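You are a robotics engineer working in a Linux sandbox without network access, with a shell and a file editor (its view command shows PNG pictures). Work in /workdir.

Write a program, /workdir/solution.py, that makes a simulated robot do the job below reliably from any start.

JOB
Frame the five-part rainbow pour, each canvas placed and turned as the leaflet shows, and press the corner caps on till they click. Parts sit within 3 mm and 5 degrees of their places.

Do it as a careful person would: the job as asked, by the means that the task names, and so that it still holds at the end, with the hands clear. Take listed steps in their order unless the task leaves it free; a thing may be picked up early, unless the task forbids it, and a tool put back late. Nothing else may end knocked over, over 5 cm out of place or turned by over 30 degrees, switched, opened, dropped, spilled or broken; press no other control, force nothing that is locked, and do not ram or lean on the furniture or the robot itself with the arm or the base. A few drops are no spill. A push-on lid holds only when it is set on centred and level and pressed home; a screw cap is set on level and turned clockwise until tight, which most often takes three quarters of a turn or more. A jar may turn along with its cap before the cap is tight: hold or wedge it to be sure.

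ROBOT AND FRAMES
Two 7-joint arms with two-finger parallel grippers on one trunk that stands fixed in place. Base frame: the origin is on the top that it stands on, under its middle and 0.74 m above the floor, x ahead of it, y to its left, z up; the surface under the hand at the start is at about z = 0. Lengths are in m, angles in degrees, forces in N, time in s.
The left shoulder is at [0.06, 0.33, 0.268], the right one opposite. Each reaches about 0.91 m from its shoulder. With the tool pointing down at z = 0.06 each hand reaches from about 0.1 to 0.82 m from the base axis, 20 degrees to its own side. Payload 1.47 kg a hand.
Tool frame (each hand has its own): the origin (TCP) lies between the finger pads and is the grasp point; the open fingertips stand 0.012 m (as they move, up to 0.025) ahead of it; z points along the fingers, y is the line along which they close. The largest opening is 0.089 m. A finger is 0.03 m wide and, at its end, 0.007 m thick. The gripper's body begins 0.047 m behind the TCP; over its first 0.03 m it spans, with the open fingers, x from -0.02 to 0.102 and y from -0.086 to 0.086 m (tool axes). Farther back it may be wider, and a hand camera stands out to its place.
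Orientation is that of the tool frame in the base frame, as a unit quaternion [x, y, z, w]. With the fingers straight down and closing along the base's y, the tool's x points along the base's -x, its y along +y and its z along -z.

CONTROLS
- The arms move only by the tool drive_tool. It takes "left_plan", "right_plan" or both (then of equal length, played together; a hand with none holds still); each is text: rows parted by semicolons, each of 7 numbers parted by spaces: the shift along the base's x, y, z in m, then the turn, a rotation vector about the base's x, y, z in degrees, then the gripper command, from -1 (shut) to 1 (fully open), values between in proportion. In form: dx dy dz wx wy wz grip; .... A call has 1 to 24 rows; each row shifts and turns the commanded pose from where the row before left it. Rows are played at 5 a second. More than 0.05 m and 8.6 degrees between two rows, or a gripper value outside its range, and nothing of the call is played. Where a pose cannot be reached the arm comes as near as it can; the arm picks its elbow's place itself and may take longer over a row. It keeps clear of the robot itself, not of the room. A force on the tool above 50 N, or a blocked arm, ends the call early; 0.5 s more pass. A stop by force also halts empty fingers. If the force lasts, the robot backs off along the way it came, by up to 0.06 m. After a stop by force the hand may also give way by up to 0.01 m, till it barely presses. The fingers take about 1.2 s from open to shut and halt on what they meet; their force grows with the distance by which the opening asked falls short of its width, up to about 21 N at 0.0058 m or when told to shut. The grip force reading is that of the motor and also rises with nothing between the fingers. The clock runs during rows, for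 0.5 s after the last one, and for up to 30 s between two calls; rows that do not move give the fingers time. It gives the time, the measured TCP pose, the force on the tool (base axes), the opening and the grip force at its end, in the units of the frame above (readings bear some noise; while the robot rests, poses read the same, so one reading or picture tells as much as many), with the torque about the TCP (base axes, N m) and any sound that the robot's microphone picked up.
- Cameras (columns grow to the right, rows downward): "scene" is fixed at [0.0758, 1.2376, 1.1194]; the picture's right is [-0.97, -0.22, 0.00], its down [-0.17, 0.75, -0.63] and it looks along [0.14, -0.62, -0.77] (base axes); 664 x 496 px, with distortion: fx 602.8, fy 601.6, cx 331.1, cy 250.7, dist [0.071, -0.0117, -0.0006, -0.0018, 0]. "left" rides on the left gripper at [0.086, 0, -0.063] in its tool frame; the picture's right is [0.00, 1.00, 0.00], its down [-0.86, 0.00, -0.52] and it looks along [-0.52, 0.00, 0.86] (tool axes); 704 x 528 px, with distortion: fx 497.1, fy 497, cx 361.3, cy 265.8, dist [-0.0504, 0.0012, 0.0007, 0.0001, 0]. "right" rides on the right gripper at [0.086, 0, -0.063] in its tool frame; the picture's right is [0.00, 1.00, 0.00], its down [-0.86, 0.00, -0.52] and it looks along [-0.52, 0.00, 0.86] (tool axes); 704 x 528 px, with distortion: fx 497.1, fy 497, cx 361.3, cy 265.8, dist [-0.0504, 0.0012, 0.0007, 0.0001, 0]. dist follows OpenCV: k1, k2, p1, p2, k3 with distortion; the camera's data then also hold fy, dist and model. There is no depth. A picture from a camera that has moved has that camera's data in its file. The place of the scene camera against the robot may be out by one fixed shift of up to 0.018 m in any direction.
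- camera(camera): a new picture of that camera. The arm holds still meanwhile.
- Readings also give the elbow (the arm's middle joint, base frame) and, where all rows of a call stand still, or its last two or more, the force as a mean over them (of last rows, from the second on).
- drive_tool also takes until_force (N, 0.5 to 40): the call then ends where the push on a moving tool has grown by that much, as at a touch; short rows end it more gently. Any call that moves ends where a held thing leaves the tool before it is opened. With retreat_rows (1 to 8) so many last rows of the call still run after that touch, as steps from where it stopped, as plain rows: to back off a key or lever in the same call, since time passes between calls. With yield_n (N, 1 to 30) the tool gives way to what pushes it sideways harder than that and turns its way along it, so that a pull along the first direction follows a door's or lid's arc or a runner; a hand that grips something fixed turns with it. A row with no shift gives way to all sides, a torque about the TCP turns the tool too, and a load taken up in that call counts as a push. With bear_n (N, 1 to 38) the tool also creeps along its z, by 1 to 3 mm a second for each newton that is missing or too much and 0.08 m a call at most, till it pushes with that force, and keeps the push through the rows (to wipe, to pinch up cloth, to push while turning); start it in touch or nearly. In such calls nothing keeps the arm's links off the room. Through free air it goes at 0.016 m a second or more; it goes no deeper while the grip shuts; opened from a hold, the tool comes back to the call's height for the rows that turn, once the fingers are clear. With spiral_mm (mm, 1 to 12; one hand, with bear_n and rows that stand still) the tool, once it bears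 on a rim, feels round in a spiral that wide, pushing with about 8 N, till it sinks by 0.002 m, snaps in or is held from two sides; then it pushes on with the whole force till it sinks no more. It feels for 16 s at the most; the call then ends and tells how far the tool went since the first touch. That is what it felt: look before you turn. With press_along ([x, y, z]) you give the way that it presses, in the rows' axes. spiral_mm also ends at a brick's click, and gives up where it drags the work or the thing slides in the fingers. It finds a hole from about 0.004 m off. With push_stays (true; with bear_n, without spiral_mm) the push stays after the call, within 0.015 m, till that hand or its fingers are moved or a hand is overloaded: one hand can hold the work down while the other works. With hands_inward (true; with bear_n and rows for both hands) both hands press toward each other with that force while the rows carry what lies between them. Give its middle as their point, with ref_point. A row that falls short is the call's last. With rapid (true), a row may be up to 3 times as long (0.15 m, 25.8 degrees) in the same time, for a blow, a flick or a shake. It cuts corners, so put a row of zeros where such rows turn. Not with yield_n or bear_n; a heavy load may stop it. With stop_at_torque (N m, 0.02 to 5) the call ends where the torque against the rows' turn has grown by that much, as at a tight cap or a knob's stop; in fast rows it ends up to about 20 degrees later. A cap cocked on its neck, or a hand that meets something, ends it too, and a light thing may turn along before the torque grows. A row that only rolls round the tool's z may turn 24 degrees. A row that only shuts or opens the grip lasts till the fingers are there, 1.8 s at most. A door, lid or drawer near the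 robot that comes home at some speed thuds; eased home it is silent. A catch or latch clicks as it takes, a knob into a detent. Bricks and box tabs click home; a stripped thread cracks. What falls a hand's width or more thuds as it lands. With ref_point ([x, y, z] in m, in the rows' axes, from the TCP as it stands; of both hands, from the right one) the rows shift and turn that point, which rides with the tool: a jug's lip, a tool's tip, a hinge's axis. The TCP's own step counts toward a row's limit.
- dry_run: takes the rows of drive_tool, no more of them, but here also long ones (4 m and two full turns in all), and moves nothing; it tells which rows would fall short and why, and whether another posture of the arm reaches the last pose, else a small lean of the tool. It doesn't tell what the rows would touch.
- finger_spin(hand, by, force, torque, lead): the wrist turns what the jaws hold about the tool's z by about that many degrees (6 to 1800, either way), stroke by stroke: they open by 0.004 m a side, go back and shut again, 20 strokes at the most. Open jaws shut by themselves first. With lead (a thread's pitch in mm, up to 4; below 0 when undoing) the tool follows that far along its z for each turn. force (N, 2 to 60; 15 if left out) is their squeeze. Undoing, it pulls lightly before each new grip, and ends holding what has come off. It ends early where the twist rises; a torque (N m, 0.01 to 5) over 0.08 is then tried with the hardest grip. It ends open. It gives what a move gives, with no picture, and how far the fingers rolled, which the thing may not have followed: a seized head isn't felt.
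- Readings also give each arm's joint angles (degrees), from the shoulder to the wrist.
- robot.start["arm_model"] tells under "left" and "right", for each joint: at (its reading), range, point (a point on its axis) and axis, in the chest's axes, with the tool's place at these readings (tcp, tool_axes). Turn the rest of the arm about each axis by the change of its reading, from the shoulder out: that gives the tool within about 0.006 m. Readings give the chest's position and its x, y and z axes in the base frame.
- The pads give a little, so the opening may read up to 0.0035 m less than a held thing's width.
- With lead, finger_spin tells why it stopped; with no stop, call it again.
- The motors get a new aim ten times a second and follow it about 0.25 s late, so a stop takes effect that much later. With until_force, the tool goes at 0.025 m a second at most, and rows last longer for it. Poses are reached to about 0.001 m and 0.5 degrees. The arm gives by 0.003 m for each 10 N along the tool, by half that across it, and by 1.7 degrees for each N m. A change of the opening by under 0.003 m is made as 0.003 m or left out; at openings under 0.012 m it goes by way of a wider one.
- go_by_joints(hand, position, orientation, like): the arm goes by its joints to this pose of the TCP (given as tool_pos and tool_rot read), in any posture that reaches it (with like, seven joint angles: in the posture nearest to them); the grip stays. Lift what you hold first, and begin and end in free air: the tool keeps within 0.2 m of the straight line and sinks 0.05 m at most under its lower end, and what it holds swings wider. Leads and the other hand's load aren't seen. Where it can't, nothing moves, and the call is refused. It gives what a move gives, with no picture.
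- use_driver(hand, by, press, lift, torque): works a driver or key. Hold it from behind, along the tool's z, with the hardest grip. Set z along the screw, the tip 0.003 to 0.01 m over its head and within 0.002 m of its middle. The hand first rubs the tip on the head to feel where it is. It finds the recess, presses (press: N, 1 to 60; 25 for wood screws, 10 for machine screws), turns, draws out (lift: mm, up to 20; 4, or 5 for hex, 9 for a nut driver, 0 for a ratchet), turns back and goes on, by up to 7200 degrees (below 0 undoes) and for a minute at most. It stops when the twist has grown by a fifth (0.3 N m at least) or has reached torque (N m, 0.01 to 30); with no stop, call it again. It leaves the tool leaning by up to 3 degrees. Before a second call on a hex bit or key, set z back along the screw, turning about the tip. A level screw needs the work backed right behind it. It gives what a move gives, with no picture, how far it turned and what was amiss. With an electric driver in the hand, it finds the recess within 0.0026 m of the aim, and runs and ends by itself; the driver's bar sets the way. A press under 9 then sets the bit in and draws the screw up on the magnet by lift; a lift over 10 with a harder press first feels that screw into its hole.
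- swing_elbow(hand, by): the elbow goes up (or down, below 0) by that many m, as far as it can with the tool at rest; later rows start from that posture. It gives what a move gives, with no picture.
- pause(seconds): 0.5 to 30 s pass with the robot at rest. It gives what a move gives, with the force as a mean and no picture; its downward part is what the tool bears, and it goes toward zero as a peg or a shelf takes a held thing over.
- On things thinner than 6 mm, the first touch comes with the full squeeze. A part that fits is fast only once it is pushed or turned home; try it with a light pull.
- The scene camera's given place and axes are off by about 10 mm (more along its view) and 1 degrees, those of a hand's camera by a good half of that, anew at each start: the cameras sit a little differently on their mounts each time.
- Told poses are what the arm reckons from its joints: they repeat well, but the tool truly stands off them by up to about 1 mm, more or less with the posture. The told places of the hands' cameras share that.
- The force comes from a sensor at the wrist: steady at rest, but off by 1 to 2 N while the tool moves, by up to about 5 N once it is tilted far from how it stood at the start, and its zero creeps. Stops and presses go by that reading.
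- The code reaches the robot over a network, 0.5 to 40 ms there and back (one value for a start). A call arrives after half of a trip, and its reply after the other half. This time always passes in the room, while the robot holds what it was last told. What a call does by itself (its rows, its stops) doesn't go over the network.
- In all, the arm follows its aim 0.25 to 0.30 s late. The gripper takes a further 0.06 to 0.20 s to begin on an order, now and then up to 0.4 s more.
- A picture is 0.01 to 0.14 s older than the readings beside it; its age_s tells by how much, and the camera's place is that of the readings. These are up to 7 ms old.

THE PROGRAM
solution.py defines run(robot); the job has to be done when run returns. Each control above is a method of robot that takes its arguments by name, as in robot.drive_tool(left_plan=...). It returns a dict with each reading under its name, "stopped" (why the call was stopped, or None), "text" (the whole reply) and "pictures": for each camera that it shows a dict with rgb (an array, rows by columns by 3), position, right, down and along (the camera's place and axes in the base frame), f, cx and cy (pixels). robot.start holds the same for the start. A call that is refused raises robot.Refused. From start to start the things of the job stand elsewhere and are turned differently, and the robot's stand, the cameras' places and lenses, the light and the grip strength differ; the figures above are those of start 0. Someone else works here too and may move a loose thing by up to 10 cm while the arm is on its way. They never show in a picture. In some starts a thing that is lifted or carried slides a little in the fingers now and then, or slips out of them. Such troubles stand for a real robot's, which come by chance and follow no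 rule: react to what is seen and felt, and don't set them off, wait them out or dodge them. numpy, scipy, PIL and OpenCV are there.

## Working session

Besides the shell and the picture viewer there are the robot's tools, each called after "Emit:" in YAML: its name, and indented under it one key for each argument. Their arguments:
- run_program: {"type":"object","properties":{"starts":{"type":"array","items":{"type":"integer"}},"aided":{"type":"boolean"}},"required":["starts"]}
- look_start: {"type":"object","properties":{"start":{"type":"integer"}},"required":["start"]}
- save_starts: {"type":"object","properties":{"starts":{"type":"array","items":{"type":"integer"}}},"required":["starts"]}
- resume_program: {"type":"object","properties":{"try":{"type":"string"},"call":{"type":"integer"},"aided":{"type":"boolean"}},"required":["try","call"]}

Start 0 reads:
clock: 0.0
left_tool_pos: [0.2035, 0.7041, 0.2493]
left_tool_rot: [0.0, 1.0, 0.0, 0.0]
left_force: [0.0, 0.0, 0.0]
left_wrist_torque: [0.0, 0.0, 0.0]
left_grip_width: 0.0888
left_grip_force: 0.0
left_joint angles: [-67.9, -14.0, -1.0, 128.0, -0.3, 65.9, 111.2]
left_elbow: [0.0519, 0.3121, 0.5649]
right_tool_pos: [0.4626, -0.013, 0.2648]
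right_tool_rot: [0.0, 1.0, 0.0, 0.0]
right_force: [0.0, 0.0, 0.0]
right_wrist_torque: [0.0, 0.0, 0.0]
right_grip_width: 0.0888
right_grip_force: 0.0
right_joint angles: [25.1, 7.2, 13.9, 102.4, -1.8, 70.6, -140.4]
right_elbow: [0.1341, -0.2821, 0.5521]
chest position: [0.0, -0.0001, 0.268]
chest axes: [[1.0, 0.0, 0.0], [0.0, 1.0, 0.0], [0.0, 0.0, 1.0]]
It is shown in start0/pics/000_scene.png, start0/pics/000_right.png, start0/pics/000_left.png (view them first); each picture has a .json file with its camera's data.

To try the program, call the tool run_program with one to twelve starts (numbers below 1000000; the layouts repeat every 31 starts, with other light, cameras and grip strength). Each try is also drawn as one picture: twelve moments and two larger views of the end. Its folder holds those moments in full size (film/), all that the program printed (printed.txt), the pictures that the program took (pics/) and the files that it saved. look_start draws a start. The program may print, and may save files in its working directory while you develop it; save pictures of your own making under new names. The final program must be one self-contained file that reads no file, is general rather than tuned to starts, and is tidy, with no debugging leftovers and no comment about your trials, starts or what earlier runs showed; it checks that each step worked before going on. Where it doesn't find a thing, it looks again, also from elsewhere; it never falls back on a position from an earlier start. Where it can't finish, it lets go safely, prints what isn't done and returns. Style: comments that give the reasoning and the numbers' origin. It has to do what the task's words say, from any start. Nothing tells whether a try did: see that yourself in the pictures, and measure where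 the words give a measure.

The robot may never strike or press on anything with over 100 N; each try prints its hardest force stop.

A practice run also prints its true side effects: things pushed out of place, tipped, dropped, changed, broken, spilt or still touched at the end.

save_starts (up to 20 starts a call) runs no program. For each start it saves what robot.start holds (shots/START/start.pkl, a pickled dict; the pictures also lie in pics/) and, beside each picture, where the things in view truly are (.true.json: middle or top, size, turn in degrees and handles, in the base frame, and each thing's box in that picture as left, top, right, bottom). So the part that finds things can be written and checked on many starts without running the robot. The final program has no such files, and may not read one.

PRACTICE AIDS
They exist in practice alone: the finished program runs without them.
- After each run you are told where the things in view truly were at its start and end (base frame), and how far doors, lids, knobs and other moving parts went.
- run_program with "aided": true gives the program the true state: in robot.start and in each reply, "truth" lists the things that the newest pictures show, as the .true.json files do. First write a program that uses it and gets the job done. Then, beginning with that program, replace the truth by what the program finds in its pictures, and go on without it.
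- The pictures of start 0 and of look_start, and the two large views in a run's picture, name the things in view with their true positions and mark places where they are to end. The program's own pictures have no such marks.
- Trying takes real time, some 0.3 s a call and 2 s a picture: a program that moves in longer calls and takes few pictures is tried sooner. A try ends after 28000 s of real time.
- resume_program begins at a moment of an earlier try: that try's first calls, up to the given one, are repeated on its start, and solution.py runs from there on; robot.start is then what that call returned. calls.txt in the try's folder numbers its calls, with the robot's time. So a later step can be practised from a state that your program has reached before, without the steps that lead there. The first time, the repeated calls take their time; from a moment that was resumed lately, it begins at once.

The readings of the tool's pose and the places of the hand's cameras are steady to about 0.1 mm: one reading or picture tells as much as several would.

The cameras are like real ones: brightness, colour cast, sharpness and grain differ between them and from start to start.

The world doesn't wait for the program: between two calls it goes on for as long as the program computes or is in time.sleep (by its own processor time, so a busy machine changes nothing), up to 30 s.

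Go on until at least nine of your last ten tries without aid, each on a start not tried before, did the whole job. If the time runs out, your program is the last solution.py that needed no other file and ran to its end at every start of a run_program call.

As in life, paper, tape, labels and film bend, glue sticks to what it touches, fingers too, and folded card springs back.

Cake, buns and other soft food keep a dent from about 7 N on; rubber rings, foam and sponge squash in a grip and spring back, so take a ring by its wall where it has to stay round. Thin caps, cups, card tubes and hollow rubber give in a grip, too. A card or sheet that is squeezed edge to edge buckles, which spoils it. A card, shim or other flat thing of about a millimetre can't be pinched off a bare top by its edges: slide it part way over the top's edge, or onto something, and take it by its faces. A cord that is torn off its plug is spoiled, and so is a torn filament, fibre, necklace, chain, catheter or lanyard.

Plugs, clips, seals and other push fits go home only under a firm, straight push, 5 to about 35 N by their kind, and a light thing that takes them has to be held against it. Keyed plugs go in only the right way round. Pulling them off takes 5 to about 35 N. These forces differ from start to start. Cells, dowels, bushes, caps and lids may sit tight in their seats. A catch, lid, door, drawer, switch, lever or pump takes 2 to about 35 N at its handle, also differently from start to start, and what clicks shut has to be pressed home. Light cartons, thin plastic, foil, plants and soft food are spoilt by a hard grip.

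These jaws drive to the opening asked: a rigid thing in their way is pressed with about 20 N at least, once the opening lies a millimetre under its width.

```bash
cd /workdir; ls -laR . | head -50; cat start0/pics/*.json; nproc; free -g; python3 -c "import cv2, numpy, scipy; print(cv2.__version__, numpy.__version__, scipy.__version__)"
```

```text
.:
total 16
drwxr-xr-x  4 agent agent 4096 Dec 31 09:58 .
drwxr-xr-x 22 root  root  4096 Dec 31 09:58 ..
drwxr-xr-x  2 agent agent 4096 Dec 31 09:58 pics
drwxr-xr-x  3 agent agent 4096 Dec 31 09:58 start0

./pics:
total 8
drwxr-xr-x 2 agent agent 4096 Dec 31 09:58 .
drwxr-xr-x 4 agent agent 4096 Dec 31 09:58 ..

./start0:
total 12
drwxr-xr-x 3 agent agent 4096 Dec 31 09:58 .
drwxr-xr-x 4 agent agent 4096 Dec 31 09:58 ..
drwxr-xr-x 2 agent agent 4096 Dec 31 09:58 pics

./start0/pics:
total 1348
drwxr-xr-x 2 agent agent   4096 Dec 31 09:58 .
drwxr-xr-x 3 agent agent   4096 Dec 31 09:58 ..
-rw-r--r-- 1 agent agent    273 Jan  1  1970 000_left.json
-rw-r--r-- 1 agent agent 466058 Jan  1  1970 000_left.png
-rw-r--r-- 1 agent agent    272 Jan  1  1970 000_right.json
-rw-r--r-- 1 agent agent 478107 Jan  1  1970 000_right.png
-rw-r--r-- 1 agent agent    278 Jan  1  1970 000_scene.json
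-rw-r--r-- 1 agent agent 412247 Jan  1  1970 000_scene.png
{"position": [0.1173, 0.7051, 0.3122], "right": [0.0004, 1.0, 0.0004], "down": [0.8557, -0.0005, 0.5174], "along": [0.5174, 0.0002, -0.8557], "f": 497.1, "cx": 361.3, "cy": 265.8, "fy": 497.0, "dist": [-0.0504, 0.0012, 0.0007, 0.0001, 0], "model": "radial", "age_s": 0.016}{"position": [0.3772, -0.0125, 0.3276], "right": [-0.0006, 1.0, -0.0], "down": [0.8559, 0.0005, 0.5171], "along": [0.5171, 0.0002, -0.8559], "f": 497.1, "cx": 361.3, "cy": 265.8, "fy": 497.0, "dist": [-0.0504, 0.0012, 0.0007, 0.0001, 0], "model": "radial", "age_s": 0.031}{"position": [0.0758, 1.2376, 1.1194], "right": [-0.9745, -0.2243, 0.0], "down": [-0.1737, 0.7547, -0.6326], "along": [0.1419, -0.6165, -0.7744], "f": 602.8, "cx": 331.1, "cy": 250.7, "fy": 601.6, "dist": [0.071, -0.0117, -0.0006, -0.0018, 0], "model": "radial", "age_s": 0.095}2
               total        used        free      shared  buff/cache   available
Mem:               3           0           3           0           0           3
Swap:              0           0           0
4.12.0 2.3.5 1.16.1
```

View /workdir/start0/pics/000_scene.png

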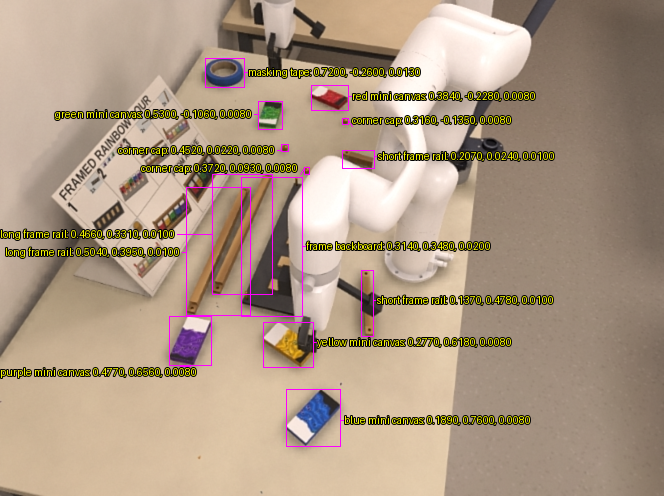

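View /workdir/start0/pics/000_right.png

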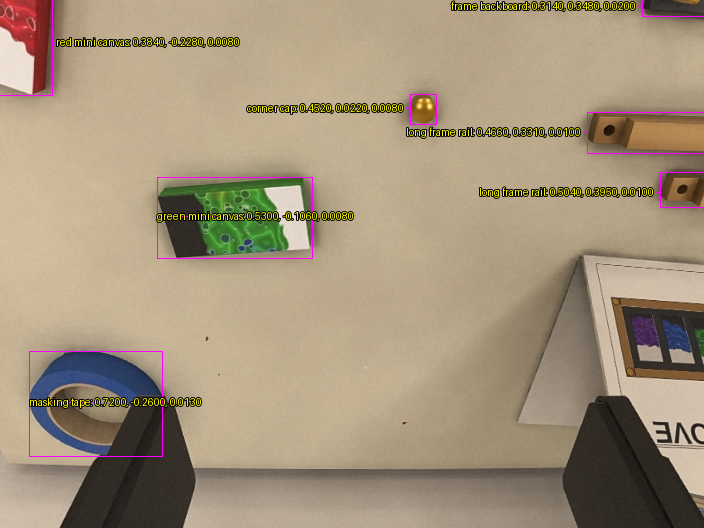

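View /workdir/start0/pics/000_left.png

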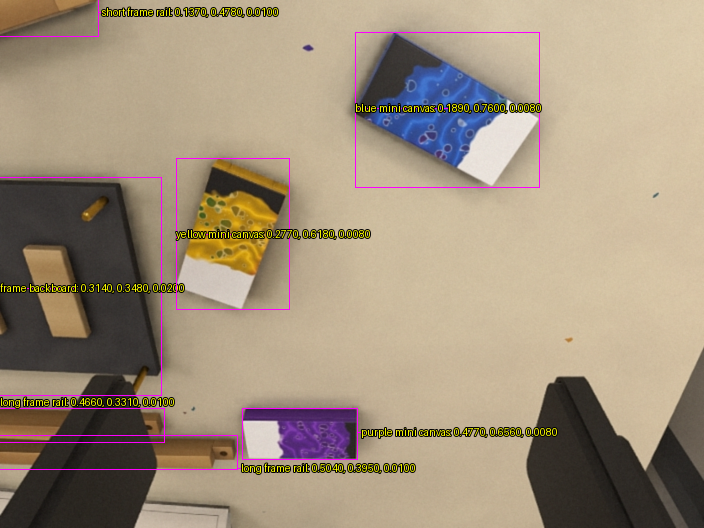

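Emit:
save_starts:
  starts: [0,1,2,3,4,5,6,7,8,9,10,11,12,13,14,15,16,17,18,19]

```text
shots/0: start.pkl, pics/000_scene.true.json, pics/000_right.true.json, pics/000_left.true.json
shots/1: start.pkl, pics/000_scene.true.json, pics/000_right.true.json, pics/000_left.true.json
shots/2: start.pkl, pics/000_scene.true.json, pics/000_right.true.json, pics/000_left.true.json
shots/3: start.pkl, pics/000_scene.true.json, pics/000_right.true.json, pics/000_left.true.json
shots/4: start.pkl, pics/000_scene.true.json, pics/000_right.true.json, pics/000_left.true.json
shots/5: start.pkl, pics/000_scene.true.json, pics/000_right.true.json, pics/000_left.true.json
shots/6: start.pkl, pics/000_scene.true.json, pics/000_right.true.json, pics/000_left.true.json
shots/7: start.pkl, pics/000_scene.true.json, pics/000_right.true.json, pics/000_left.true.json
shots/8: start.pkl, pics/000_scene.true.json, pics/000_right.true.json, pics/000_left.true.json
shots/9: start.pkl, pics/000_scene.true.json, pics/000_right.true.json, pics/000_left.true.json
shots/10: start.pkl, pics/000_scene.true.json, pics/000_right.true.json, pics/000_left.true.json
shots/11: start.pkl, pics/000_scene.true.json, pics/000_right.true.json, pics/000_left.true.json
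shots/12: start.pkl, pics/000_scene.true.json, pics/000_right.true.json, pics/000_left.true.json
shots/13: start.pkl, pics/000_scene.true.json, pics/000_right.true.json, pics/000_left.true.json
shots/14: start.pkl, pics/000_scene.true.json, pics/000_right.true.json, pics/000_left.true.json
shots/15: start.pkl, pics/000_scene.true.json, pics/000_right.true.json, pics/000_left.true.json
shots/16: start.pkl, pics/000_scene.true.json, pics/000_right.true.json, pics/000_left.true.json
shots/17: start.pkl, pics/000_scene.true.json, pics/000_right.true.json, pics/000_left.true.json
shots/18: start.pkl, pics/000_scene.true.json, pics/000_right.true.json, pics/000_left.true.json
shots/19: start.pkl, pics/000_scene.true.json, pics/000_right.true.json, pics/000_left.true.json
```

```bash
cd /workdir; ls shots/0 shots/0/pics; cat shots/0/pics/000_scene.true.json; echo; python3 -c "
import pickle
d=pickle.load(open('shots/0/start.pkl','rb'))
for k,v in d.items():
    if k=='pictures':
        for c,p in v.items(): print(c,{a:(b if a!='rgb' else b.shape) for a,b in p.items()})
    else: print(k,':',v)
"
```

```text
shots/0:
pics
start.pkl

shots/0/pics:
000_left.json
000_left.png
000_left.true.json
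000_right.json
000_right.png
000_right.true.json
000_scene.json
000_scene.png
000_scene.true.json
{"time_s": 0.0, "things": [{"name": "frame backboard", "centre": [0.314, 0.348, 0.02], "size": [0.39, 0.168, 0.039], "yaw": -92.0, "tilt": 0, "foot_top_z": [0.0, 0.039], "box": [241, 177, 302, 316]}, {"name": "red mini canvas", "centre": [0.384, -0.228, 0.008], "size": [0.05, 0.1, 0.016], "yaw": -111.0, "tilt": 0, "foot_top_z": [0.0, 0.016], "box": [311, 85, 348, 110]}, {"name": "yellow mini canvas", "centre": [0.277, 0.618, 0.008], "size": [0.05, 0.1, 0.016], "yaw": -114.0, "tilt": 0, "foot_top_z": [0.0, 0.016], "box": [263, 322, 313, 367]}, {"name": "green mini canvas", "centre": [0.53, -0.106, 0.008], "size": [0.05, 0.1, 0.016], "yaw": 5.0, "tilt": 0, "foot_top_z": [0.0, 0.016], "box": [258, 101, 282, 129]}, {"name": "blue mini canvas", "centre": [0.189, 0.76, 0.008], "size": [0.05, 0.1, 0.016], "yaw": -28.0, "tilt": 0, "foot_top_z": [0.0, 0.016], "box": [286, 389, 340, 446]}, {"name": "purple mini canvas", "centre": [0.477, 0.656, 0.008], "size": [0.05, 0.1, 0.016], "yaw": 180.0, "tilt": 0, "foot_top_z": [0.0, 0.016], "box": [169, 316, 211, 365]}, {"name": "long frame rail", "centre": [0.466, 0.331, 0.01], "size": [0.39, 0.018, 0.02], "yaw": -91.0, "tilt": 0, "foot_top_z": [0.0, 0.02], "box": [212, 174, 272, 294]}, {"name": "short frame rail", "centre": [0.137, 0.478, 0.01], "size": [0.168, 0.018, 0.02], "yaw": 103.0, "tilt": 0, "foot_top_z": [0.0, 0.02], "box": [361, 270, 373, 336]}, {"name": "long frame rail", "centre": [0.504, 0.395, 0.01], "size": [0.39, 0.018, 0.02], "yaw": -90.0, "tilt": 0, "foot_top_z": [0.0, 0.02], "box": [186, 187, 250, 315]}, {"name": "short frame rail", "centre": [0.207, 0.024, 0.01], "size": [0.168, 0.018, 0.02], "yaw": -10.0, "tilt": 0, "foot_top_z":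 [0.0, 0.02], "box": [342, 150, 374, 168]}, {"name": "corner cap", "centre": [0.316, -0.135, 0.008], "size": [0.016, 0.016, 0.015], "yaw": -27.0, "tilt": 0, "foot_top_z": [0.0, 0.015], "box": [342, 118, 348, 124]}, {"name": "corner cap", "centre": [0.372, 0.093, 0.008], "size": [0.016, 0.016, 0.015], "yaw": -117.0, "tilt": 0, "foot_top_z": [0.0, 0.015], "box": [304, 167, 309, 174]}, {"name": "corner cap", "centre": [0.452, 0.022, 0.008], "size": [0.016, 0.016, 0.015], "yaw": -63.0, "tilt": 0, "foot_top_z": [0.0, 0.015], "box": [281, 144, 288, 151]}, {"name": "masking tape", "centre": [0.72, -0.26, 0.013], "size": [0.112, 0.112, 0.025], "yaw": -70.0, "tilt": 0, "foot_top_z": [0.0, 0.025], "box": [205, 58, 244, 87]}]}
stopped : None
text : clock: 0.0
left_tool_pos: [0.2035, 0.7041, 0.2493]
left_tool_rot: [0.0, 1.0, 0.0, 0.0]
left_force: [0.0, 0.0, 0.0]
left_wrist_torque: [0.0, 0.0, 0.0]
left_grip_width: 0.0888
left_grip_force: 0.0
left_joint angles: [-67.9, -14.0, -1.0, 128.0, -0.3, 65.9, 111.2]
left_elbow: [0.0519, 0.3121, 0.5649]
right_tool_pos: [0.4626, -0.013, 0.2648]
right_tool_rot: [0.0, 1.0, 0.0, 0.0]
right_force: [0.0, 0.0, 0.0]
right_wrist_torque: [0.0, 0.0, 0.0]
right_grip_width: 0.0888
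right_grip_force: 0.0
right_joint angles: [25.1, 7.2, 13.9, 102.4, -1.8, 70.6, -140.4]
right_elbow: [0.1341, -0.2821, 0.5521]
chest position: [0.0, -0.0001, 0.268]
chest axes: [[1.0, 0.0, 0.0], [0.0, 1.0, 0.0], [0.0, 0.0, 1.0]]
clock : 0.0
left_tool_pos : [0.2035, 0.7041, 0.2493]
left_tool_rot : [0.0, 1.0, 0.0, 0.0]
left_force : [0.0, 0.0, 0.0]
left_wrist_torque : [0.0, 0.0, 0.0]
left_grip_width : 0.0888
left_grip_force : 0.0
left_joint angles : [-67.9, -14.0, -1.0, 128.0, -0.3, 65.9, 111.2]
left_elbow : [0.0519, 0.3121, 0.5649]
right_tool_pos : [0.4626, -0.013, 0.2648]
right_tool_rot : [0.0, 1.0, 0.0, 0.0]
right_force : [0.0, 0.0, 0.0]
right_wrist_torque : [0.0, 0.0, 0.0]
right_grip_width : 0.0888
right_grip_force : 0.0
right_joint angles : [25.1, 7.2, 13.9, 102.4, -1.8, 70.6, -140.4]
right_elbow : [0.1341, -0.2821, 0.5521]
chest position : [0.0, -0.0001, 0.268]
chest axes : [[1.0, 0.0, 0.0], [0.0, 1.0, 0.0], [0.0, 0.0, 1.0]]
scene {'position': array([0.0758, 1.2376, 1.1194]), 'right': array([-0.9745, -0.2243,  0.    ]), 'down': array([-0.1737,  0.7547, -0.6326]), 'along': array([ 0.1419, -0.6165, -0.7744]), 'f': 602.8, 'cx': 331.1, 'cy': 250.7, 'fy': 601.6, 'dist': array([ 0.071 , -0.0117, -0.0006, -0.0018,  0.    ]), 'model': 'radial', 'age_s': 0.095, 'rgb': (496, 664, 3)}
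right {'position': array([ 0.3772, -0.0125,  0.3276]), 'right': array([-6.e-04,  1.e+00, -0.e+00]), 'down': array([8.559e-01, 5.000e-04, 5.171e-01]), 'along': array([ 5.171e-01,  2.000e-04, -8.559e-01]), 'f': 497.1, 'cx': 361.3, 'cy': 265.8, 'fy': 497.0, 'dist': array([-0.0504,  0.0012,  0.0007,  0.0001,  0.    ]), 'model': 'radial', 'age_s': 0.031, 'rgb': (528, 704, 3)}
left {'position': array([0.1173, 0.7051, 0.3122]), 'right': array([4.e-04, 1.e+00, 4.e-04]), 'down': array([ 8.557e-01, -5.000e-04,  5.174e-01]), 'along': array([ 5.174e-01,  2.000e-04, -8.557e-01]), 'f': 497.1, 'cx': 361.3, 'cy': 265.8, 'fy': 497.0, 'dist': array([-0.0504,  0.0012,  0.0007,  0.0001,  0.    ]), 'model': 'radial', 'age_s': 0.016, 'rgb': (528, 704, 3)}
arm_model : {'left': {'at': [-67.89, -13.98, -1.01, 128.04, -0.26, 65.91, 111.2], 'range': [[-175.0, 175.0], [-116.0, 118.0], [-175.0, 175.0], [-3.0, 181.0], [-175.0, 175.0], [-95.0, 178.0], [-175.0, 175.0]], 'point': [[0.06, 0.33, 0.0], [0.06, 0.33, 0.0], [0.0334, 0.2644, 0.2844], [0.0517, 0.312, 0.297], [0.176, 0.6331, 0.2282], [0.176, 0.6331, 0.2282], [0.2036, 0.7039, 0.1312]], 'axis': [[0.0, 0.0, -1.0], [-0.9265, 0.3763, 0.0], [0.0909, 0.2238, -0.9704], [-0.9328, 0.3603, -0.0043], [-0.3307, -0.8511, 0.4077], [-0.9321, 0.3621, -0.0001], [-0.0003, -0.0004, 1.0]], 'slides': [False, False, False, False, False, False, False], 'tcp': [0.2036, 0.704, -0.0186], 'tool_axes': [[-1.0, 0.0005, -0.0003], [0.0005, 1.0, 0.0004], [0.0003, 0.0004, -1.0]]}, 'right': {'at': [25.15, 7.18, 13.92, 102.42, -1.83, 70.64, -140.44], 'range': [[-175.0, 175.0], [-116.0, 118.0], [-175.0, 175.0], [-3.0, 181.0], [-175.0, 175.0], [-95.0, 178.0], [-175.0, 175.0]], 'point': [[0.06, -0.33, 0.0], [0.06, -0.33, 0.0], [0.0932, -0.3144, 0.2907], [0.1336, -0.2815, 0.2844], [0.404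, -0.0612, 0.2438], [0.404, -0.0612, 0.2438], [0.4626, -0.0129, 0.1467]], 'axis': [[0.0, 0.0, 1.0], [-0.425, 0.9052, 0.0], [0.1132, 0.0531, 0.9922], [-0.6285, 0.7772, 0.0301], [0.7272, 0.6009, -0.3319], [-0.637, 0.7709, -0.0001], [-0.0002, -0.0002, -1.0]], 'slides': [False, False, False, False, False, False, False], 'tcp': [0.4626, -0.0129, -0.0031], 'tool_axes': [[-1.0, -0.0001, 0.0002], [-0.0001, 1.0, -0.0002], [-0.0002, -0.0002, -1.0]]}}
```

Emit:
save_starts:
  starts: [20,21,22,23,24,25,26,27,28,29,30]

```text
shots/20: start.pkl, pics/000_scene.true.json, pics/000_right.true.json, pics/000_left.true.json
shots/21: start.pkl, pics/000_scene.true.json, pics/000_right.true.json, pics/000_left.true.json
shots/22: start.pkl, pics/000_scene.true.json, pics/000_right.true.json, pics/000_left.true.json
shots/23: start.pkl, pics/000_scene.true.json, pics/000_right.true.json, pics/000_left.true.json
shots/24: start.pkl, pics/000_scene.true.json, pics/000_right.true.json, pics/000_left.true.json
shots/25: start.pkl, pics/000_scene.true.json, pics/000_right.true.json, pics/000_left.true.json
shots/26: start.pkl, pics/000_scene.true.json, pics/000_right.true.json, pics/000_left.true.json
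shots/27: start.pkl, pics/000_scene.true.json, pics/000_right.true.json, pics/000_left.true.json
shots/28: start.pkl, pics/000_scene.true.json, pics/000_right.true.json, pics/000_left.true.json
shots/29: start.pkl, pics/000_scene.true.json, pics/000_right.true.json, pics/000_left.true.json
shots/30: start.pkl, pics/000_scene.true.json, pics/000_right.true.json, pics/000_left.true.json
```

```bash
cd /workdir; mkdir -p tmp; cat > tmp/summ.py <<'E'
import pickle,json,glob
for s in range(31):
    d=pickle.load(open(f'shots/{s}/start.pkl','rb'))
    T={}
    for f in glob.glob(f'shots/{s}/pics/*.true.json'):
        for t in json.load(open(f))['things']:
            T[(t['name'],tuple(t['centre']))]=t
    print('==',s,'L',d['left_tool_pos'],'R',d['right_tool_pos'],'chest',d['chest position'],'sh',d['arm_model']['left']['point'][0],'scene',d['pictures']['scene']['position'], d['pictures']['left']['rgb'].shape,d['pictures']['left']['f'])
    print('   ',' | '.join(f"{k[0].replace(' mini canvas','').replace('frame ','').replace('corner ','')} {k[1][0]:.2f},{k[1][1]:.2f} {t['yaw']:.0f}"+(f" T{t['tilt']}" if t['tilt'] else '')+(f" {t['size']}" if 'backboard' in k[0] or 'red' in k[0] else '') for k,t in sorted(T.items())))
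E
python3 tmp/summ.py
```

```text
== 0 L [0.2035, 0.7041, 0.2493] R [0.4626, -0.013, 0.2648] chest [0.0, -0.0001, 0.268] sh [0.06, 0.33, 0.0] scene [0.0758 1.2376 1.1194] (528, 704, 3) 497.1
    blue 0.19,0.76 -28 | cap 0.32,-0.14 -27 | cap 0.37,0.09 -117 | cap 0.45,0.02 -63 | backboard 0.31,0.35 -92 [0.39, 0.168, 0.039] | green 0.53,-0.11 5 | long rail 0.47,0.33 -91 | long rail 0.50,0.40 -90 | masking tape 0.72,-0.26 -70 | purple 0.48,0.66 180 | red 0.38,-0.23 -111 [0.05, 0.1, 0.016] | short rail 0.14,0.48 103 | short rail 0.21,0.02 -10 | yellow 0.28,0.62 -114
== 1 L [0.1317, 0.724, 0.3471] R [0.5031, 0.0074, 0.2976] chest [-0.0001, 0.0002, 0.2679] sh [0.06, 0.33, 0.0] scene [-0.0714 -0.1919  0.9555] (528, 704, 3) 497.1
    blue 0.19,0.73 -167 | cap 0.26,-0.15 -74 | cap 0.43,-0.04 -7 | cap 0.57,-0.07 10 | cap 0.61,-0.04 -35 | backboard 0.27,0.27 -93 [0.39, 0.168, 0.039] | leaflet 0.70,0.32 -86 | green 0.39,-0.11 -85 | long rail 0.43,0.35 -88 | long rail 0.48,0.19 -91 | purple 0.41,0.63 -2 | red 0.28,-0.00 144 [0.05, 0.1, 0.016] | short rail 0.10,-0.01 -72 | short rail 0.29,0.51 7 | yellow 0.19,0.61 106
== 2 L [0.4242, 0.1836, 0.2766] R [0.4249, -0.1832, 0.2849] chest [0.0, -0.0002, 0.2679] sh [0.06, 0.33, 0.0] scene [-0.0314  0.4886  1.4514] (528, 704, 3) 497.1
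    blue 0.42,0.53 -94 | cap 0.04,-0.12 -90 | cap 0.37,-0.18 107 | cap 0.52,-0.21 79 | cap 0.62,-0.22 159 | backboard 0.32,0.09 -93 [0.39, 0.168, 0.039] | leaflet 0.70,0.12 -89 | green 0.29,-0.26 41 | long rail 0.43,0.10 -90 | long rail 0.53,0.07 -90 | purple 0.50,0.39 -58 | red 0.46,-0.41 -90 [0.05, 0.1, 0.016] | short rail 0.14,0.04 49 | short rail 0.26,0.56 -159 | yellow 0.35,0.40 -36
== 3 L [0.4128, 0.2092, 0.271] R [0.3696, -0.1296, 0.3291] chest [-0.0001, 0.0001, 0.2681] sh [0.06, 0.33, 0.0] scene [-0.0978 -0.2303  0.8898] (528, 704, 3) 497.1
    blue 0.44,0.67 82 | cap 0.28,-0.10 -174 | cap 0.34,-0.07 155 | cap 0.40,-0.10 -67 | cap 0.46,-0.15 128 | backboard 0.27,0.18 -106 [0.39, 0.168, 0.039] | leaflet 0.70,0.09 -90 | green 0.43,-0.21 -101 | long rail 0.44,0.24 -87 | long rail 0.49,0.20 -90 | purple 0.58,0.47 52 | red 0.26,-0.23 -107 [0.05, 0.1, 0.016] | short rail 0.32,0.44 -6 | short rail 0.53,0.02 88 | yellow 0.29,0.56 107
== 4 L [0.4244, 0.374, 0.2659] R [0.3895, -0.0381, 0.3146] chest [-0.0, -0.0001, 0.2679] sh [0.06, 0.33, 0.0] scene [-0.0299 -0.2338  0.9053] (528, 704, 3) 497.1
    cap 0.13,-0.13 -113 | cap 0.29,-0.14 -129 | cap 0.35,-0.16 -118 | cap 0.44,-0.12 -37 | backboard 0.25,0.21 -91 [0.39, 0.168, 0.039] | leaflet 0.66,0.29 -89 | green 0.45,-0.02 -11 | long rail 0.38,0.26 -96 | long rail 0.45,0.26 -85 | purple 0.34,0.51 70 | red 0.20,-0.16 -179 [0.05, 0.1, 0.016] | short rail 0.28,-0.05 -22 | yellow 0.49,0.56 39
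== 5 L [0.438, 0.1493, 0.2983] R [0.4995, -0.2996, 0.2604] chest [0.0001, 0.0, 0.2679] sh [0.06, 0.33, 0.0] scene [ 0.0526 -0.4607  0.9287] (528, 704, 3) 497.1
    blue 0.32,0.56 44 | cap 0.24,-0.12 134 | cap 0.28,-0.21 -127 | cap 0.30,-0.14 147 | cap 0.34,-0.25 99 | backboard 0.29,0.16 -95 [0.39, 0.168, 0.039] | leaflet 0.66,0.07 -77 | green 0.33,-0.32 95 | long rail 0.42,0.09 -90 | long rail 0.48,0.15 -88 | masking tape 0.72,-0.41 -70 | purple 0.45,0.44 -40 | red 0.13,-0.11 -71 [0.05, 0.1, 0.016] | short rail 0.60,0.46 -98 | short rail 0.64,-0.22 10 | yellow 0.12,0.52 -100
== 6 L [0.365, 0.2846, 0.3205] R [0.459, -0.0584, 0.2575] chest [0.0, 0.0001, 0.268] sh [0.06, 0.33, 0.0] scene [-0.1773 -0.0101  1.3968] (528, 704, 3) 497.1
    blue 0.27,0.65 128 | cap 0.27,-0.26 28 | cap 0.28,-0.17 118 | cap 0.35,-0.32 -107 | cap 0.44,-0.21 170 | backboard 0.28,0.22 -90 [0.39, 0.168, 0.039] | leaflet 0.70,0.19 -89 | green 0.45,-0.04 25 | long rail 0.45,0.31 101 | long rail 0.53,0.27 -93 | purple 0.51,0.61 125 | red 0.17,-0.12 94 [0.05, 0.1, 0.016] | short rail 0.18,-0.04 -1 | short rail 0.56,0.54 179 | yellow 0.16,0.50 98
== 7 L [0.4582, 0.2741, 0.2508] R [0.3858, -0.0668, 0.3004] chest [0.0, 0.0001, 0.2682] sh [0.06, 0.33, 0.0] scene [-0.6251 -0.1288  0.9342] (528, 704, 3) 497.1
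    blue 0.72,0.52 -154 | cap 0.04,0.12 -114 | cap 0.10,-0.20 139 | cap 0.12,0.20 -114 | cap 0.23,-0.07 131 | backboard 0.36,0.21 -135 [0.39, 0.168, 0.039] | leaflet 0.68,-0.03 -134 | green 0.36,-0.14 -89 | long rail 0.50,0.10 -140 | long rail 0.59,0.10 43 | purple 0.76,0.32 -142 | red 0.23,0.35 -23 [0.05, 0.1, 0.016] | short rail 0.15,0.00 -42 | short rail 0.44,0.45 141 | yellow 0.61,0.42 76
== 8 L [0.391, 0.2469, 0.3424] R [0.4753, -0.1238, 0.2784] chest [-0.0, -0.0002, 0.2678] sh [0.06, 0.33, 0.0] scene [ 0.1027 -0.6828  0.476 ] (528, 704, 3) 497.1
    blue 0.30,0.68 121 | cap 0.14,-0.16 -51 | cap 0.24,-0.22 -97 | cap 0.43,-0.20 164 | cap 0.47,-0.02 -11 | backboard 0.30,0.20 -90 [0.39, 0.168, 0.039] | leaflet 0.66,0.15 -90 | green 0.33,-0.11 -114 | long rail 0.42,0.21 89 | long rail 0.47,0.21 -90 | masking tape 0.72,-0.36 -70 | purple 0.39,0.48 101 | red 0.53,-0.19 -167 [0.05, 0.1, 0.016] | short rail 0.35,-0.03 -6 | short rail 0.52,0.52 -81 | yellow 0.17,0.43 -177
== 9 L [0.3742, 0.1137, 0.324] R [0.3995, -0.2333, 0.2921] chest [-0.0, 0.0001, 0.268] sh [0.06, 0.33, 0.0] scene [-0.2213 -0.3254  0.9084] (528, 704, 3) 497.1
    blue 0.31,0.63 23 | cap 0.13,-0.12 -18 | cap 0.27,-0.19 59 | cap 0.41,-0.23 -114 | cap 0.48,-0.25 -41 | backboard 0.32,0.10 -88 [0.39, 0.168, 0.039] | leaflet 0.63,0.08 -110 | green 0.44,-0.36 -17 | long rail 0.14,0.10 -93 | long rail 0.44,0.11 -90 | purple 0.35,0.39 156 | red 0.26,-0.32 112 [0.05, 0.1, 0.016] | short rail 0.33,-0.13 5 | short rail 0.44,0.54 2 | yellow 0.52,0.45 84
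== 10 L [0.3459, 0.308, 0.3366] R [0.3876, -0.0536, 0.2973] chest [-0.0002, 0.0001, 0.2681] sh [0.06, 0.33, 0.0] scene [-0.1759 -0.2945  0.8332] (528, 704, 3) 497.1
    blue 0.36,0.65 -7 | cap 0.14,-0.07 64 | cap 0.18,-0.11 -51 | cap 0.34,-0.06 169 | cap 0.49,0.02 -87 | backboard 0.26,0.31 -73 [0.39, 0.168, 0.039] | leaflet 0.69,0.22 -91 | green 0.41,-0.05 157 | long rail 0.44,0.32 -87 | long rail 0.53,0.32 -86 | purple 0.46,0.65 -155 | red 0.27,-0.01 166 [0.05, 0.1, 0.016] | short rail 0.15,0.70 87 | short rail 0.28,-0.23 -176 | yellow 0.24,0.63 158
== 11 L [0.3922, 0.2453, 0.3381] R [0.4463, -0.1222, 0.2638] chest [0.0, 0.0001, 0.268] sh [0.06, 0.33, 0.0] scene [-0.2533 -0.4101  0.7162] (528, 704, 3) 497.1
    blue 0.35,0.61 108 | cap 0.08,0.02 118 | cap 0.47,0.03 10 | cap 0.50,-0.05 179 | backboard 0.23,0.23 -85 [0.39, 0.168, 0.039] | leaflet 0.61,0.22 -93 | green 0.41,-0.02 -164 | long rail 0.37,0.24 -89 | long rail 0.44,0.31 -86 | masking tape 0.67,-0.31 -70 | purple 0.54,0.57 -45 | short rail 0.16,0.56 -4 | yellow 0.35,0.72 -78
== 12 L [0.3885, 0.051, 0.2908] R [0.4451, -0.3927, 0.2542] chest [-0.0001, -0.0001, 0.2679] sh [0.06, 0.33, 0.0] scene [0.1135 0.7822 0.7153] (528, 704, 3) 497.1
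    blue 0.47,0.22 177 | cap 0.22,-0.29 54 | cap 0.33,-0.35 84 | cap 0.48,-0.46 92 | cap 0.49,-0.32 -64 | backboard 0.30,-0.04 -90 [0.39, 0.168, 0.039] | leaflet 0.69,0.00 -94 | green 0.41,-0.32 -28 | long rail 0.49,-0.05 93 | long rail 0.55,0.15 90 | masking tape 0.72,-0.56 -70 | purple 0.42,0.41 -49 | red 0.59,-0.31 -164 [0.05, 0.1, 0.016] | short rail 0.11,0.20 50 | short rail 0.14,0.00 88 | yellow 0.32,0.26 -19
== 13 L [0.3899, 0.2496, 0.3424] R [0.371, -0.1247, 0.345] chest [-0.0002, 0.0, 0.2678] sh [0.06, 0.33, 0.0] scene [ 0.0325 -0.2658  0.969 ] (528, 704, 3) 497.1
    blue 0.21,0.68 24 | cap 0.14,-0.03 -98 | cap 0.20,-0.13 -172 | cap 0.31,-0.13 147 | cap 0.37,-0.05 21 | backboard 0.33,0.21 -89 [0.39, 0.168, 0.039] | leaflet 0.67,0.22 -89 | green 0.50,-0.12 -135 | long rail 0.48,0.23 -89 | long rail 0.54,0.23 -90 | purple 0.53,0.54 45 | red 0.20,-0.20 99 [0.05, 0.1, 0.016] | short rail 0.16,0.46 -56 | short rail 0.47,-0.23 170 | yellow 0.45,0.68 -57
== 14 L [0.5633, 0.3132, 0.246] R [0.3746, -0.1169, 0.3047] chest [0.0001, 0.0, 0.2682] sh [0.06, 0.33, 0.0] scene [ 0.1529 -0.734   0.5036] (528, 704, 3) 497.1
    blue 0.36,0.61 -136 | cap 0.11,-0.02 7 | cap 0.42,-0.09 50 | cap 0.46,-0.09 -123 | cap 0.50,-0.03 -140 | backboard 0.31,0.18 -93 [0.39, 0.168, 0.039] | leaflet 0.67,0.13 -86 | green 0.24,-0.22 -151 | long rail 0.43,0.20 -90 | long rail 0.48,0.21 89 | purple 0.64,0.44 -120 | red 0.38,-0.30 20 [0.05, 0.1, 0.016] | short rail 0.12,0.45 -22 | short rail 0.26,-0.09 -21 | yellow 0.32,0.46 82
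== 15 L [0.3861, 0.2549, 0.3269] R [0.3792, -0.0982, 0.3044] chest [-0.0001, 0.0001, 0.268] sh [0.06, 0.33, 0.0] scene [-0.1156 -0.2678  0.908 ] (528, 704, 3) 497.1
    blue 0.21,0.65 37 | cap 0.10,-0.15 76 | cap 0.38,-0.06 98 | cap 0.45,-0.05 -70 | cap 0.47,-0.21 -154 | backboard 0.22,0.21 -94 [0.39, 0.168, 0.039] | leaflet 0.67,0.32 -96 | green 0.38,-0.12 -100 | long rail 0.41,0.17 -81 | long rail 0.51,0.22 -89 | purple 0.37,0.67 -47 | red 0.36,-0.21 121 [0.05, 0.1, 0.016] | short rail 0.19,-0.05 6 | short rail 0.43,0.47 14 | yellow 0.21,0.52 124
== 16 L [0.4757, 0.2435, 0.2393] R [0.3778, -0.102, 0.3354] chest [0.0001, -0.0, 0.268] sh [0.06, 0.33, 0.0] scene [0.0245 1.0807 0.6794] (528, 704, 3) 497.1
    blue 0.25,0.59 -70 | cap 0.24,-0.27 -55 | cap 0.51,0.13 107 | cap 0.52,-0.09 34 | backboard 0.24,0.20 -98 [0.39, 0.168, 0.039] | leaflet 0.65,0.38 -86 | green 0.39,-0.07 -2 | long rail 0.39,0.25 -90 | long rail 0.46,0.18 -87 | purple 0.42,0.54 64 | red 0.48,-0.20 67 [0.05, 0.1, 0.016] | short rail 0.11,0.71 -159 | short rail 0.23,-0.09 29 | yellow 0.11,0.50 -138
== 17 L [0.3891, -0.0461, 0.3377] R [0.2708, -0.4153, 0.318] chest [-0.0, -0.0001, 0.2679] sh [0.06, 0.33, 0.0] scene [ 0.4185 -1.2071  0.4098] (528, 704, 3) 497.1
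    blue 0.19,-0.03 123 | cap 0.61,-0.28 -62 | cap 0.71,-0.36 -13 | cap 0.75,-0.26 20 | cap 0.77,-0.32 -52 | backboard 0.38,-0.21 -44 [0.39, 0.168, 0.039] | leaflet 0.62,0.03 -46 | green 0.43,-0.65 15 | long rail 0.49,-0.10 -46 | long rail 0.51,-0.05 -46 | purple 0.16,0.15 54 | red 0.62,-0.46 172 [0.05, 0.1, 0.016] | short rail 0.28,0.19 -74 | short rail 0.32,-0.46 -18 | yellow 0.01,-0.16 -24
== 18 L [0.4777, 0.24, 0.2446] R [0.3732, -0.1192, 0.3155] chest [0.0, 0.0001, 0.2681] sh [0.06, 0.33, 0.0] scene [-0.0495 -0.2649  0.9583] (528, 704, 3) 497.1
    blue 0.41,0.68 44 | cap 0.05,-0.19 -152 | cap 0.13,-0.14 83 | cap 0.20,-0.25 -152 | cap 0.45,0.07 -87 | backboard 0.25,0.19 -95 [0.39, 0.168, 0.039] | leaflet 0.64,0.27 -99 | green 0.51,-0.15 48 | long rail 0.39,0.20 -90 | long rail 0.49,0.19 -90 | purple 0.29,0.64 178 | red 0.38,-0.17 64 [0.05, 0.1, 0.016] | short rail 0.21,-0.08 -6 | short rail 0.33,0.46 -8 | yellow 0.17,0.52 91
== 19 L [0.4523, 0.0976, 0.2699] R [0.4003, -0.3027, 0.263] chest [0.0001, -0.0001, 0.268] sh [0.06, 0.33, 0.0] scene [-0.2324 -0.43    0.8316] (528, 704, 3) 497.1
    blue 0.21,0.55 -120 | cap 0.51,-0.10 -154 | cap 0.55,-0.20 -58 | cap 0.55,-0.08 93 | backboard 0.31,0.11 -90 [0.39, 0.168, 0.039] | leaflet 0.70,0.03 -87 | green 0.32,-0.22 9 | long rail 0.42,0.05 -91 | long rail 0.53,0.17 -96 | purple 0.35,0.40 -28 | red 0.48,-0.22 176 [0.05, 0.1, 0.016] | short rail 0.11,-0.17 51 | short rail 0.13,0.03 100
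== 20 L [0.4215, 0.3159, 0.2389] R [0.3862, -0.0647, 0.3353] chest [-0.0, 0.0, 0.2678] sh [0.06, 0.33, 0.0] scene [-0.0449  0.127   1.1786] (528, 704, 3) 497.1
    blue 0.24,0.61 -57 | cap 0.29,-0.05 40 | cap 0.31,-0.00 154 | cap 0.34,-0.12 -44 | cap 0.41,-0.00 150 | backboard 0.22,0.28 -91 [0.39, 0.168, 0.039] | leaflet 0.60,0.20 -78 | green 0.04,-0.12 115 | long rail 0.36,0.25 -86 | long rail 0.42,0.24 -93 | purple 0.39,0.52 -19 | red 0.19,-0.05 104 [0.05, 0.1, 0.016] | short rail 0.15,-0.24 -4 | short rail 0.20,0.52 7 | yellow 0.15,0.74 -123
== 21 L [0.3977, 0.2369, 0.2788] R [0.4879, -0.0784, 0.277] chest [0.0001, 0.0, 0.2681] sh [0.06, 0.33, 0.0] scene [ 0.099  -0.6357  0.5017] (528, 704, 3) 497.1
    blue 0.51,0.57 4 | cap 0.17,0.01 -54 | cap 0.26,-0.24 -43 | cap 0.30,-0.10 -129 | cap 0.50,-0.07 134 | backboard 0.32,0.16 -90 [0.39, 0.168, 0.039] | leaflet 0.70,0.18 -85 | green 0.44,-0.18 47 | long rail 0.45,0.17 -91 | long rail 0.50,0.17 -87 | purple 0.40,0.49 75 | red 0.57,-0.15 -132 [0.05, 0.1, 0.016] | short rail 0.24,0.48 -165 | short rail 0.56,0.13 90 | yellow 0.31,0.64 -161
== 22 L [0.4835, 0.4361, 0.3041] R [0.4627, -0.0001, 0.3252] chest [-0.0001, 0.0001, 0.2681] sh [0.06, 0.33, 0.0] scene [-0.2733  1.0398  1.1606] (528, 704, 3) 497.1
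    blue 0.41,0.65 7 | cap 0.09,-0.04 -4 | cap 0.39,-0.26 89 | cap 0.42,-0.17 50 | cap 0.49,-0.12 103 | backboard 0.32,0.23 -91 [0.39, 0.168, 0.039] | leaflet 0.62,0.28 -88 | green 0.08,-0.16 81 | long rail 0.44,0.23 93 | long rail 0.49,0.17 -90 | purple 0.39,0.51 -2 | red 0.60,-0.15 -21 [0.05, 0.1, 0.016] | short rail 0.14,0.14 -112 | short rail 0.15,0.60 25 | yellow 0.29,0.53 -162
== 23 L [0.411, 0.213, 0.3026] R [0.4292, -0.1739, 0.2709] chest [-0.0, 0.0, 0.2679] sh [0.06, 0.33, 0.0] scene [-0.1422  0.2819  1.451 ] (528, 704, 3) 497.1
    blue 0.36,0.59 141 | cap 0.12,-0.17 -163 | cap 0.30,-0.22 -152 | cap 0.40,-0.14 62 | cap 0.46,-0.32 -148 | backboard 0.28,0.17 -94 [0.39, 0.168, 0.039] | leaflet 0.70,0.24 -93 | green 0.48,-0.08 -98 | long rail 0.43,0.19 -90 | long rail 0.47,0.18 -92 | masking tape 0.72,-0.36 -70 | purple 0.51,0.48 -151 | red 0.24,-0.34 16 [0.05, 0.1, 0.016] | short rail 0.27,-0.10 -21 | short rail 0.55,0.27 84 | yellow 0.51,0.64 -14
== 24 L [0.4498, 0.1089, 0.248] R [0.3909, -0.2477, 0.3217] chest [-0.0001, 0.0001, 0.2679] sh [0.06, 0.33, 0.0] scene [-0.0806 -0.3437  0.9831] (528, 704, 3) 497.1
    blue 0.39,0.49 -86 | cap 0.04,-0.11 26 | cap 0.42,-0.33 -6 | cap 0.47,-0.36 -140 | cap 0.48,-0.12 68 | backboard 0.18,0.17 -4 [0.39, 0.168, 0.039] | leaflet 0.70,0.12 -88 | green 0.30,-0.28 -100 | long rail 0.42,0.08 -89 | long rail 0.52,0.20 -90 | purple 0.40,0.35 120 | red 0.29,-0.09 -89 [0.05, 0.1, 0.016] | short rail 0.18,0.55 -54 | short rail 0.48,-0.21 -15 | yellow 0.18,0.38 -48
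== 25 L [0.3726, 0.2751, 0.2996] R [0.4613, -0.0365, 0.2631] chest [0.0001, -0.0, 0.268] sh [0.06, 0.33, 0.0] scene [0.1314 0.9447 0.7075] (528, 704, 3) 497.1
    blue 0.06,0.57 163 | cap 0.20,-0.29 23 | cap 0.40,-0.23 38 | cap 0.48,0.16 152 | cap 0.49,-0.02 -147 | backboard 0.26,0.20 -90 [0.39, 0.168, 0.039] | leaflet 0.65,0.12 -92 | green 0.28,-0.19 -62 | long rail 0.39,0.23 -87 | long rail 0.44,0.21 -91 | purple 0.51,0.52 162 | red 0.15,-0.07 -152 [0.05, 0.1, 0.016] | short rail 0.07,0.13 136 | short rail 0.12,0.46 21 | yellow 0.29,0.53 -91
== 26 L [0.4738, 0.434, 0.2575] R [0.4618, -0.0252, 0.2389] chest [0.0002, -0.0001, 0.268] sh [0.06, 0.33, 0.0] scene [-0.1659  1.0517  0.7089] (528, 704, 3) 497.1
    blue 0.37,0.76 -155 | cap 0.48,-0.08 7 | cap 0.52,-0.12 142 | backboard 0.27,0.26 -90 [0.39, 0.168, 0.039] | leaflet 0.63,0.38 -81 | green 0.47,0.01 64 | long rail 0.40,0.28 -95 | long rail 0.47,0.30 90 | masking tape 0.67,-0.31 -70 | purple 0.20,0.60 178 | red 0.20,-0.22 -55 [0.05, 0.1, 0.016] | short rail 0.08,-0.14 80 | short rail 0.16,0.51 -7 | yellow 0.40,0.60 97
== 27 L [0.347, 0.181, 0.3317] R [0.3827, -0.0836, 0.3055] chest [0.0, 0.0, 0.2681] sh [0.06, 0.33, 0.0] scene [-9.000e-04  9.975e-01  6.923e-01] (528, 704, 3) 497.1
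    blue 0.48,0.58 -139 | cap 0.37,-0.25 123 | cap 0.42,-0.13 -105 | cap 0.42,-0.06 66 | backboard 0.27,0.24 -90 [0.39, 0.168, 0.039] | leaflet 0.60,0.24 -96 | green 0.19,-0.25 -37 | long rail 0.39,0.22 -88 | long rail 0.44,0.25 -86 | purple 0.28,0.50 -97 | red 0.20,-0.10 97 [0.05, 0.1, 0.016] | short rail 0.12,0.50 29 | short rail 0.24,0.01 -5 | yellow 0.35,0.69 116
== 28 L [0.4143, 0.2062, 0.2704] R [0.3804, -0.0917, 0.3229] chest [-0.0, -0.0, 0.268] sh [0.06, 0.33, 0.0] scene [ 0.1486 -0.6725  0.3997] (528, 704, 3) 497.1
    blue 0.20,0.57 41 | cap 0.09,-0.14 -131 | cap 0.14,-0.07 -59 | cap 0.25,-0.19 -89 | cap 0.40,-0.09 -41 | backboard 0.29,0.21 -105 [0.39, 0.168, 0.039] | leaflet 0.70,0.20 -88 | green 0.49,-0.17 -61 | long rail 0.46,0.14 -92 | long rail 0.52,0.12 -92 | purple 0.58,0.48 -19 | red 0.32,-0.16 161 [0.05, 0.1, 0.016] | short rail 0.25,0.45 -2 | short rail 0.28,-0.05 11 | yellow 0.38,0.56 177
== 29 L [0.4632, -0.0049, 0.2645] R [0.4015, -0.4994, 0.2657] chest [-0.0001, -0.0, 0.2681] sh [0.06, 0.33, 0.0] scene [-0.0065  0.8737  0.5064] (528, 704, 3) 497.1
    blue 0.30,0.45 121 | cap 0.30,-0.26 -16 | cap 0.48,-0.25 -162 | backboard 0.25,0.01 116 [0.39, 0.168, 0.039] | leaflet 0.70,-0.07 -86 | green 0.43,-0.43 -112 | long rail 0.48,0.01 -97 | long rail 0.55,0.01 91 | masking tape 0.72,-0.56 -70 | purple 0.51,0.39 -157 | red 0.59,-0.39 -50 [0.05, 0.1, 0.016] | short rail 0.28,-0.33 11 | short rail 0.41,0.27 6 | yellow 0.21,0.32 13
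== 30 L [0.3979, 0.2368, 0.2895] R [0.455, -0.0846, 0.2773] chest [-0.0001, -0.0002, 0.2679] sh [0.06, 0.33, 0.0] scene [-0.1952 -0.2578  0.9694] (528, 704, 3) 497.1
    blue 0.29,0.73 -73 | cap 0.19,-0.14 168 | cap 0.22,0.05 22 | cap 0.32,-0.14 -127 | cap 0.51,-0.14 15 | backboard 0.26,0.29 -93 [0.39, 0.168, 0.039] | leaflet 0.62,0.34 -92 | green 0.12,0.00 149 | long rail 0.39,0.25 -92 | long rail 0.45,0.35 94 | masking tape 0.67,-0.31 -70 | purple 0.45,0.59 -97 | red 0.28,-0.04 -109 [0.05, 0.1, 0.016] | short rail 0.17,0.52 -1 | short rail 0.27,-0.30 -171 | yellow 0.16,0.61 -62
```

```bash
cd /workdir; python3 -c "
import cv2,numpy as np
for b in range(0,31,6):
    ims=[cv2.resize(cv2.imread(f'shots/{s%31}/pics/000_scene.png'),(664,496)) for s in range(b,b+6)]
    cv2.imwrite(f'tmp/scenes{b}.png',np.vstack([np.hstack(ims[:3]),np.hstack(ims[3:])]))
"
```

```text
(no output)
```

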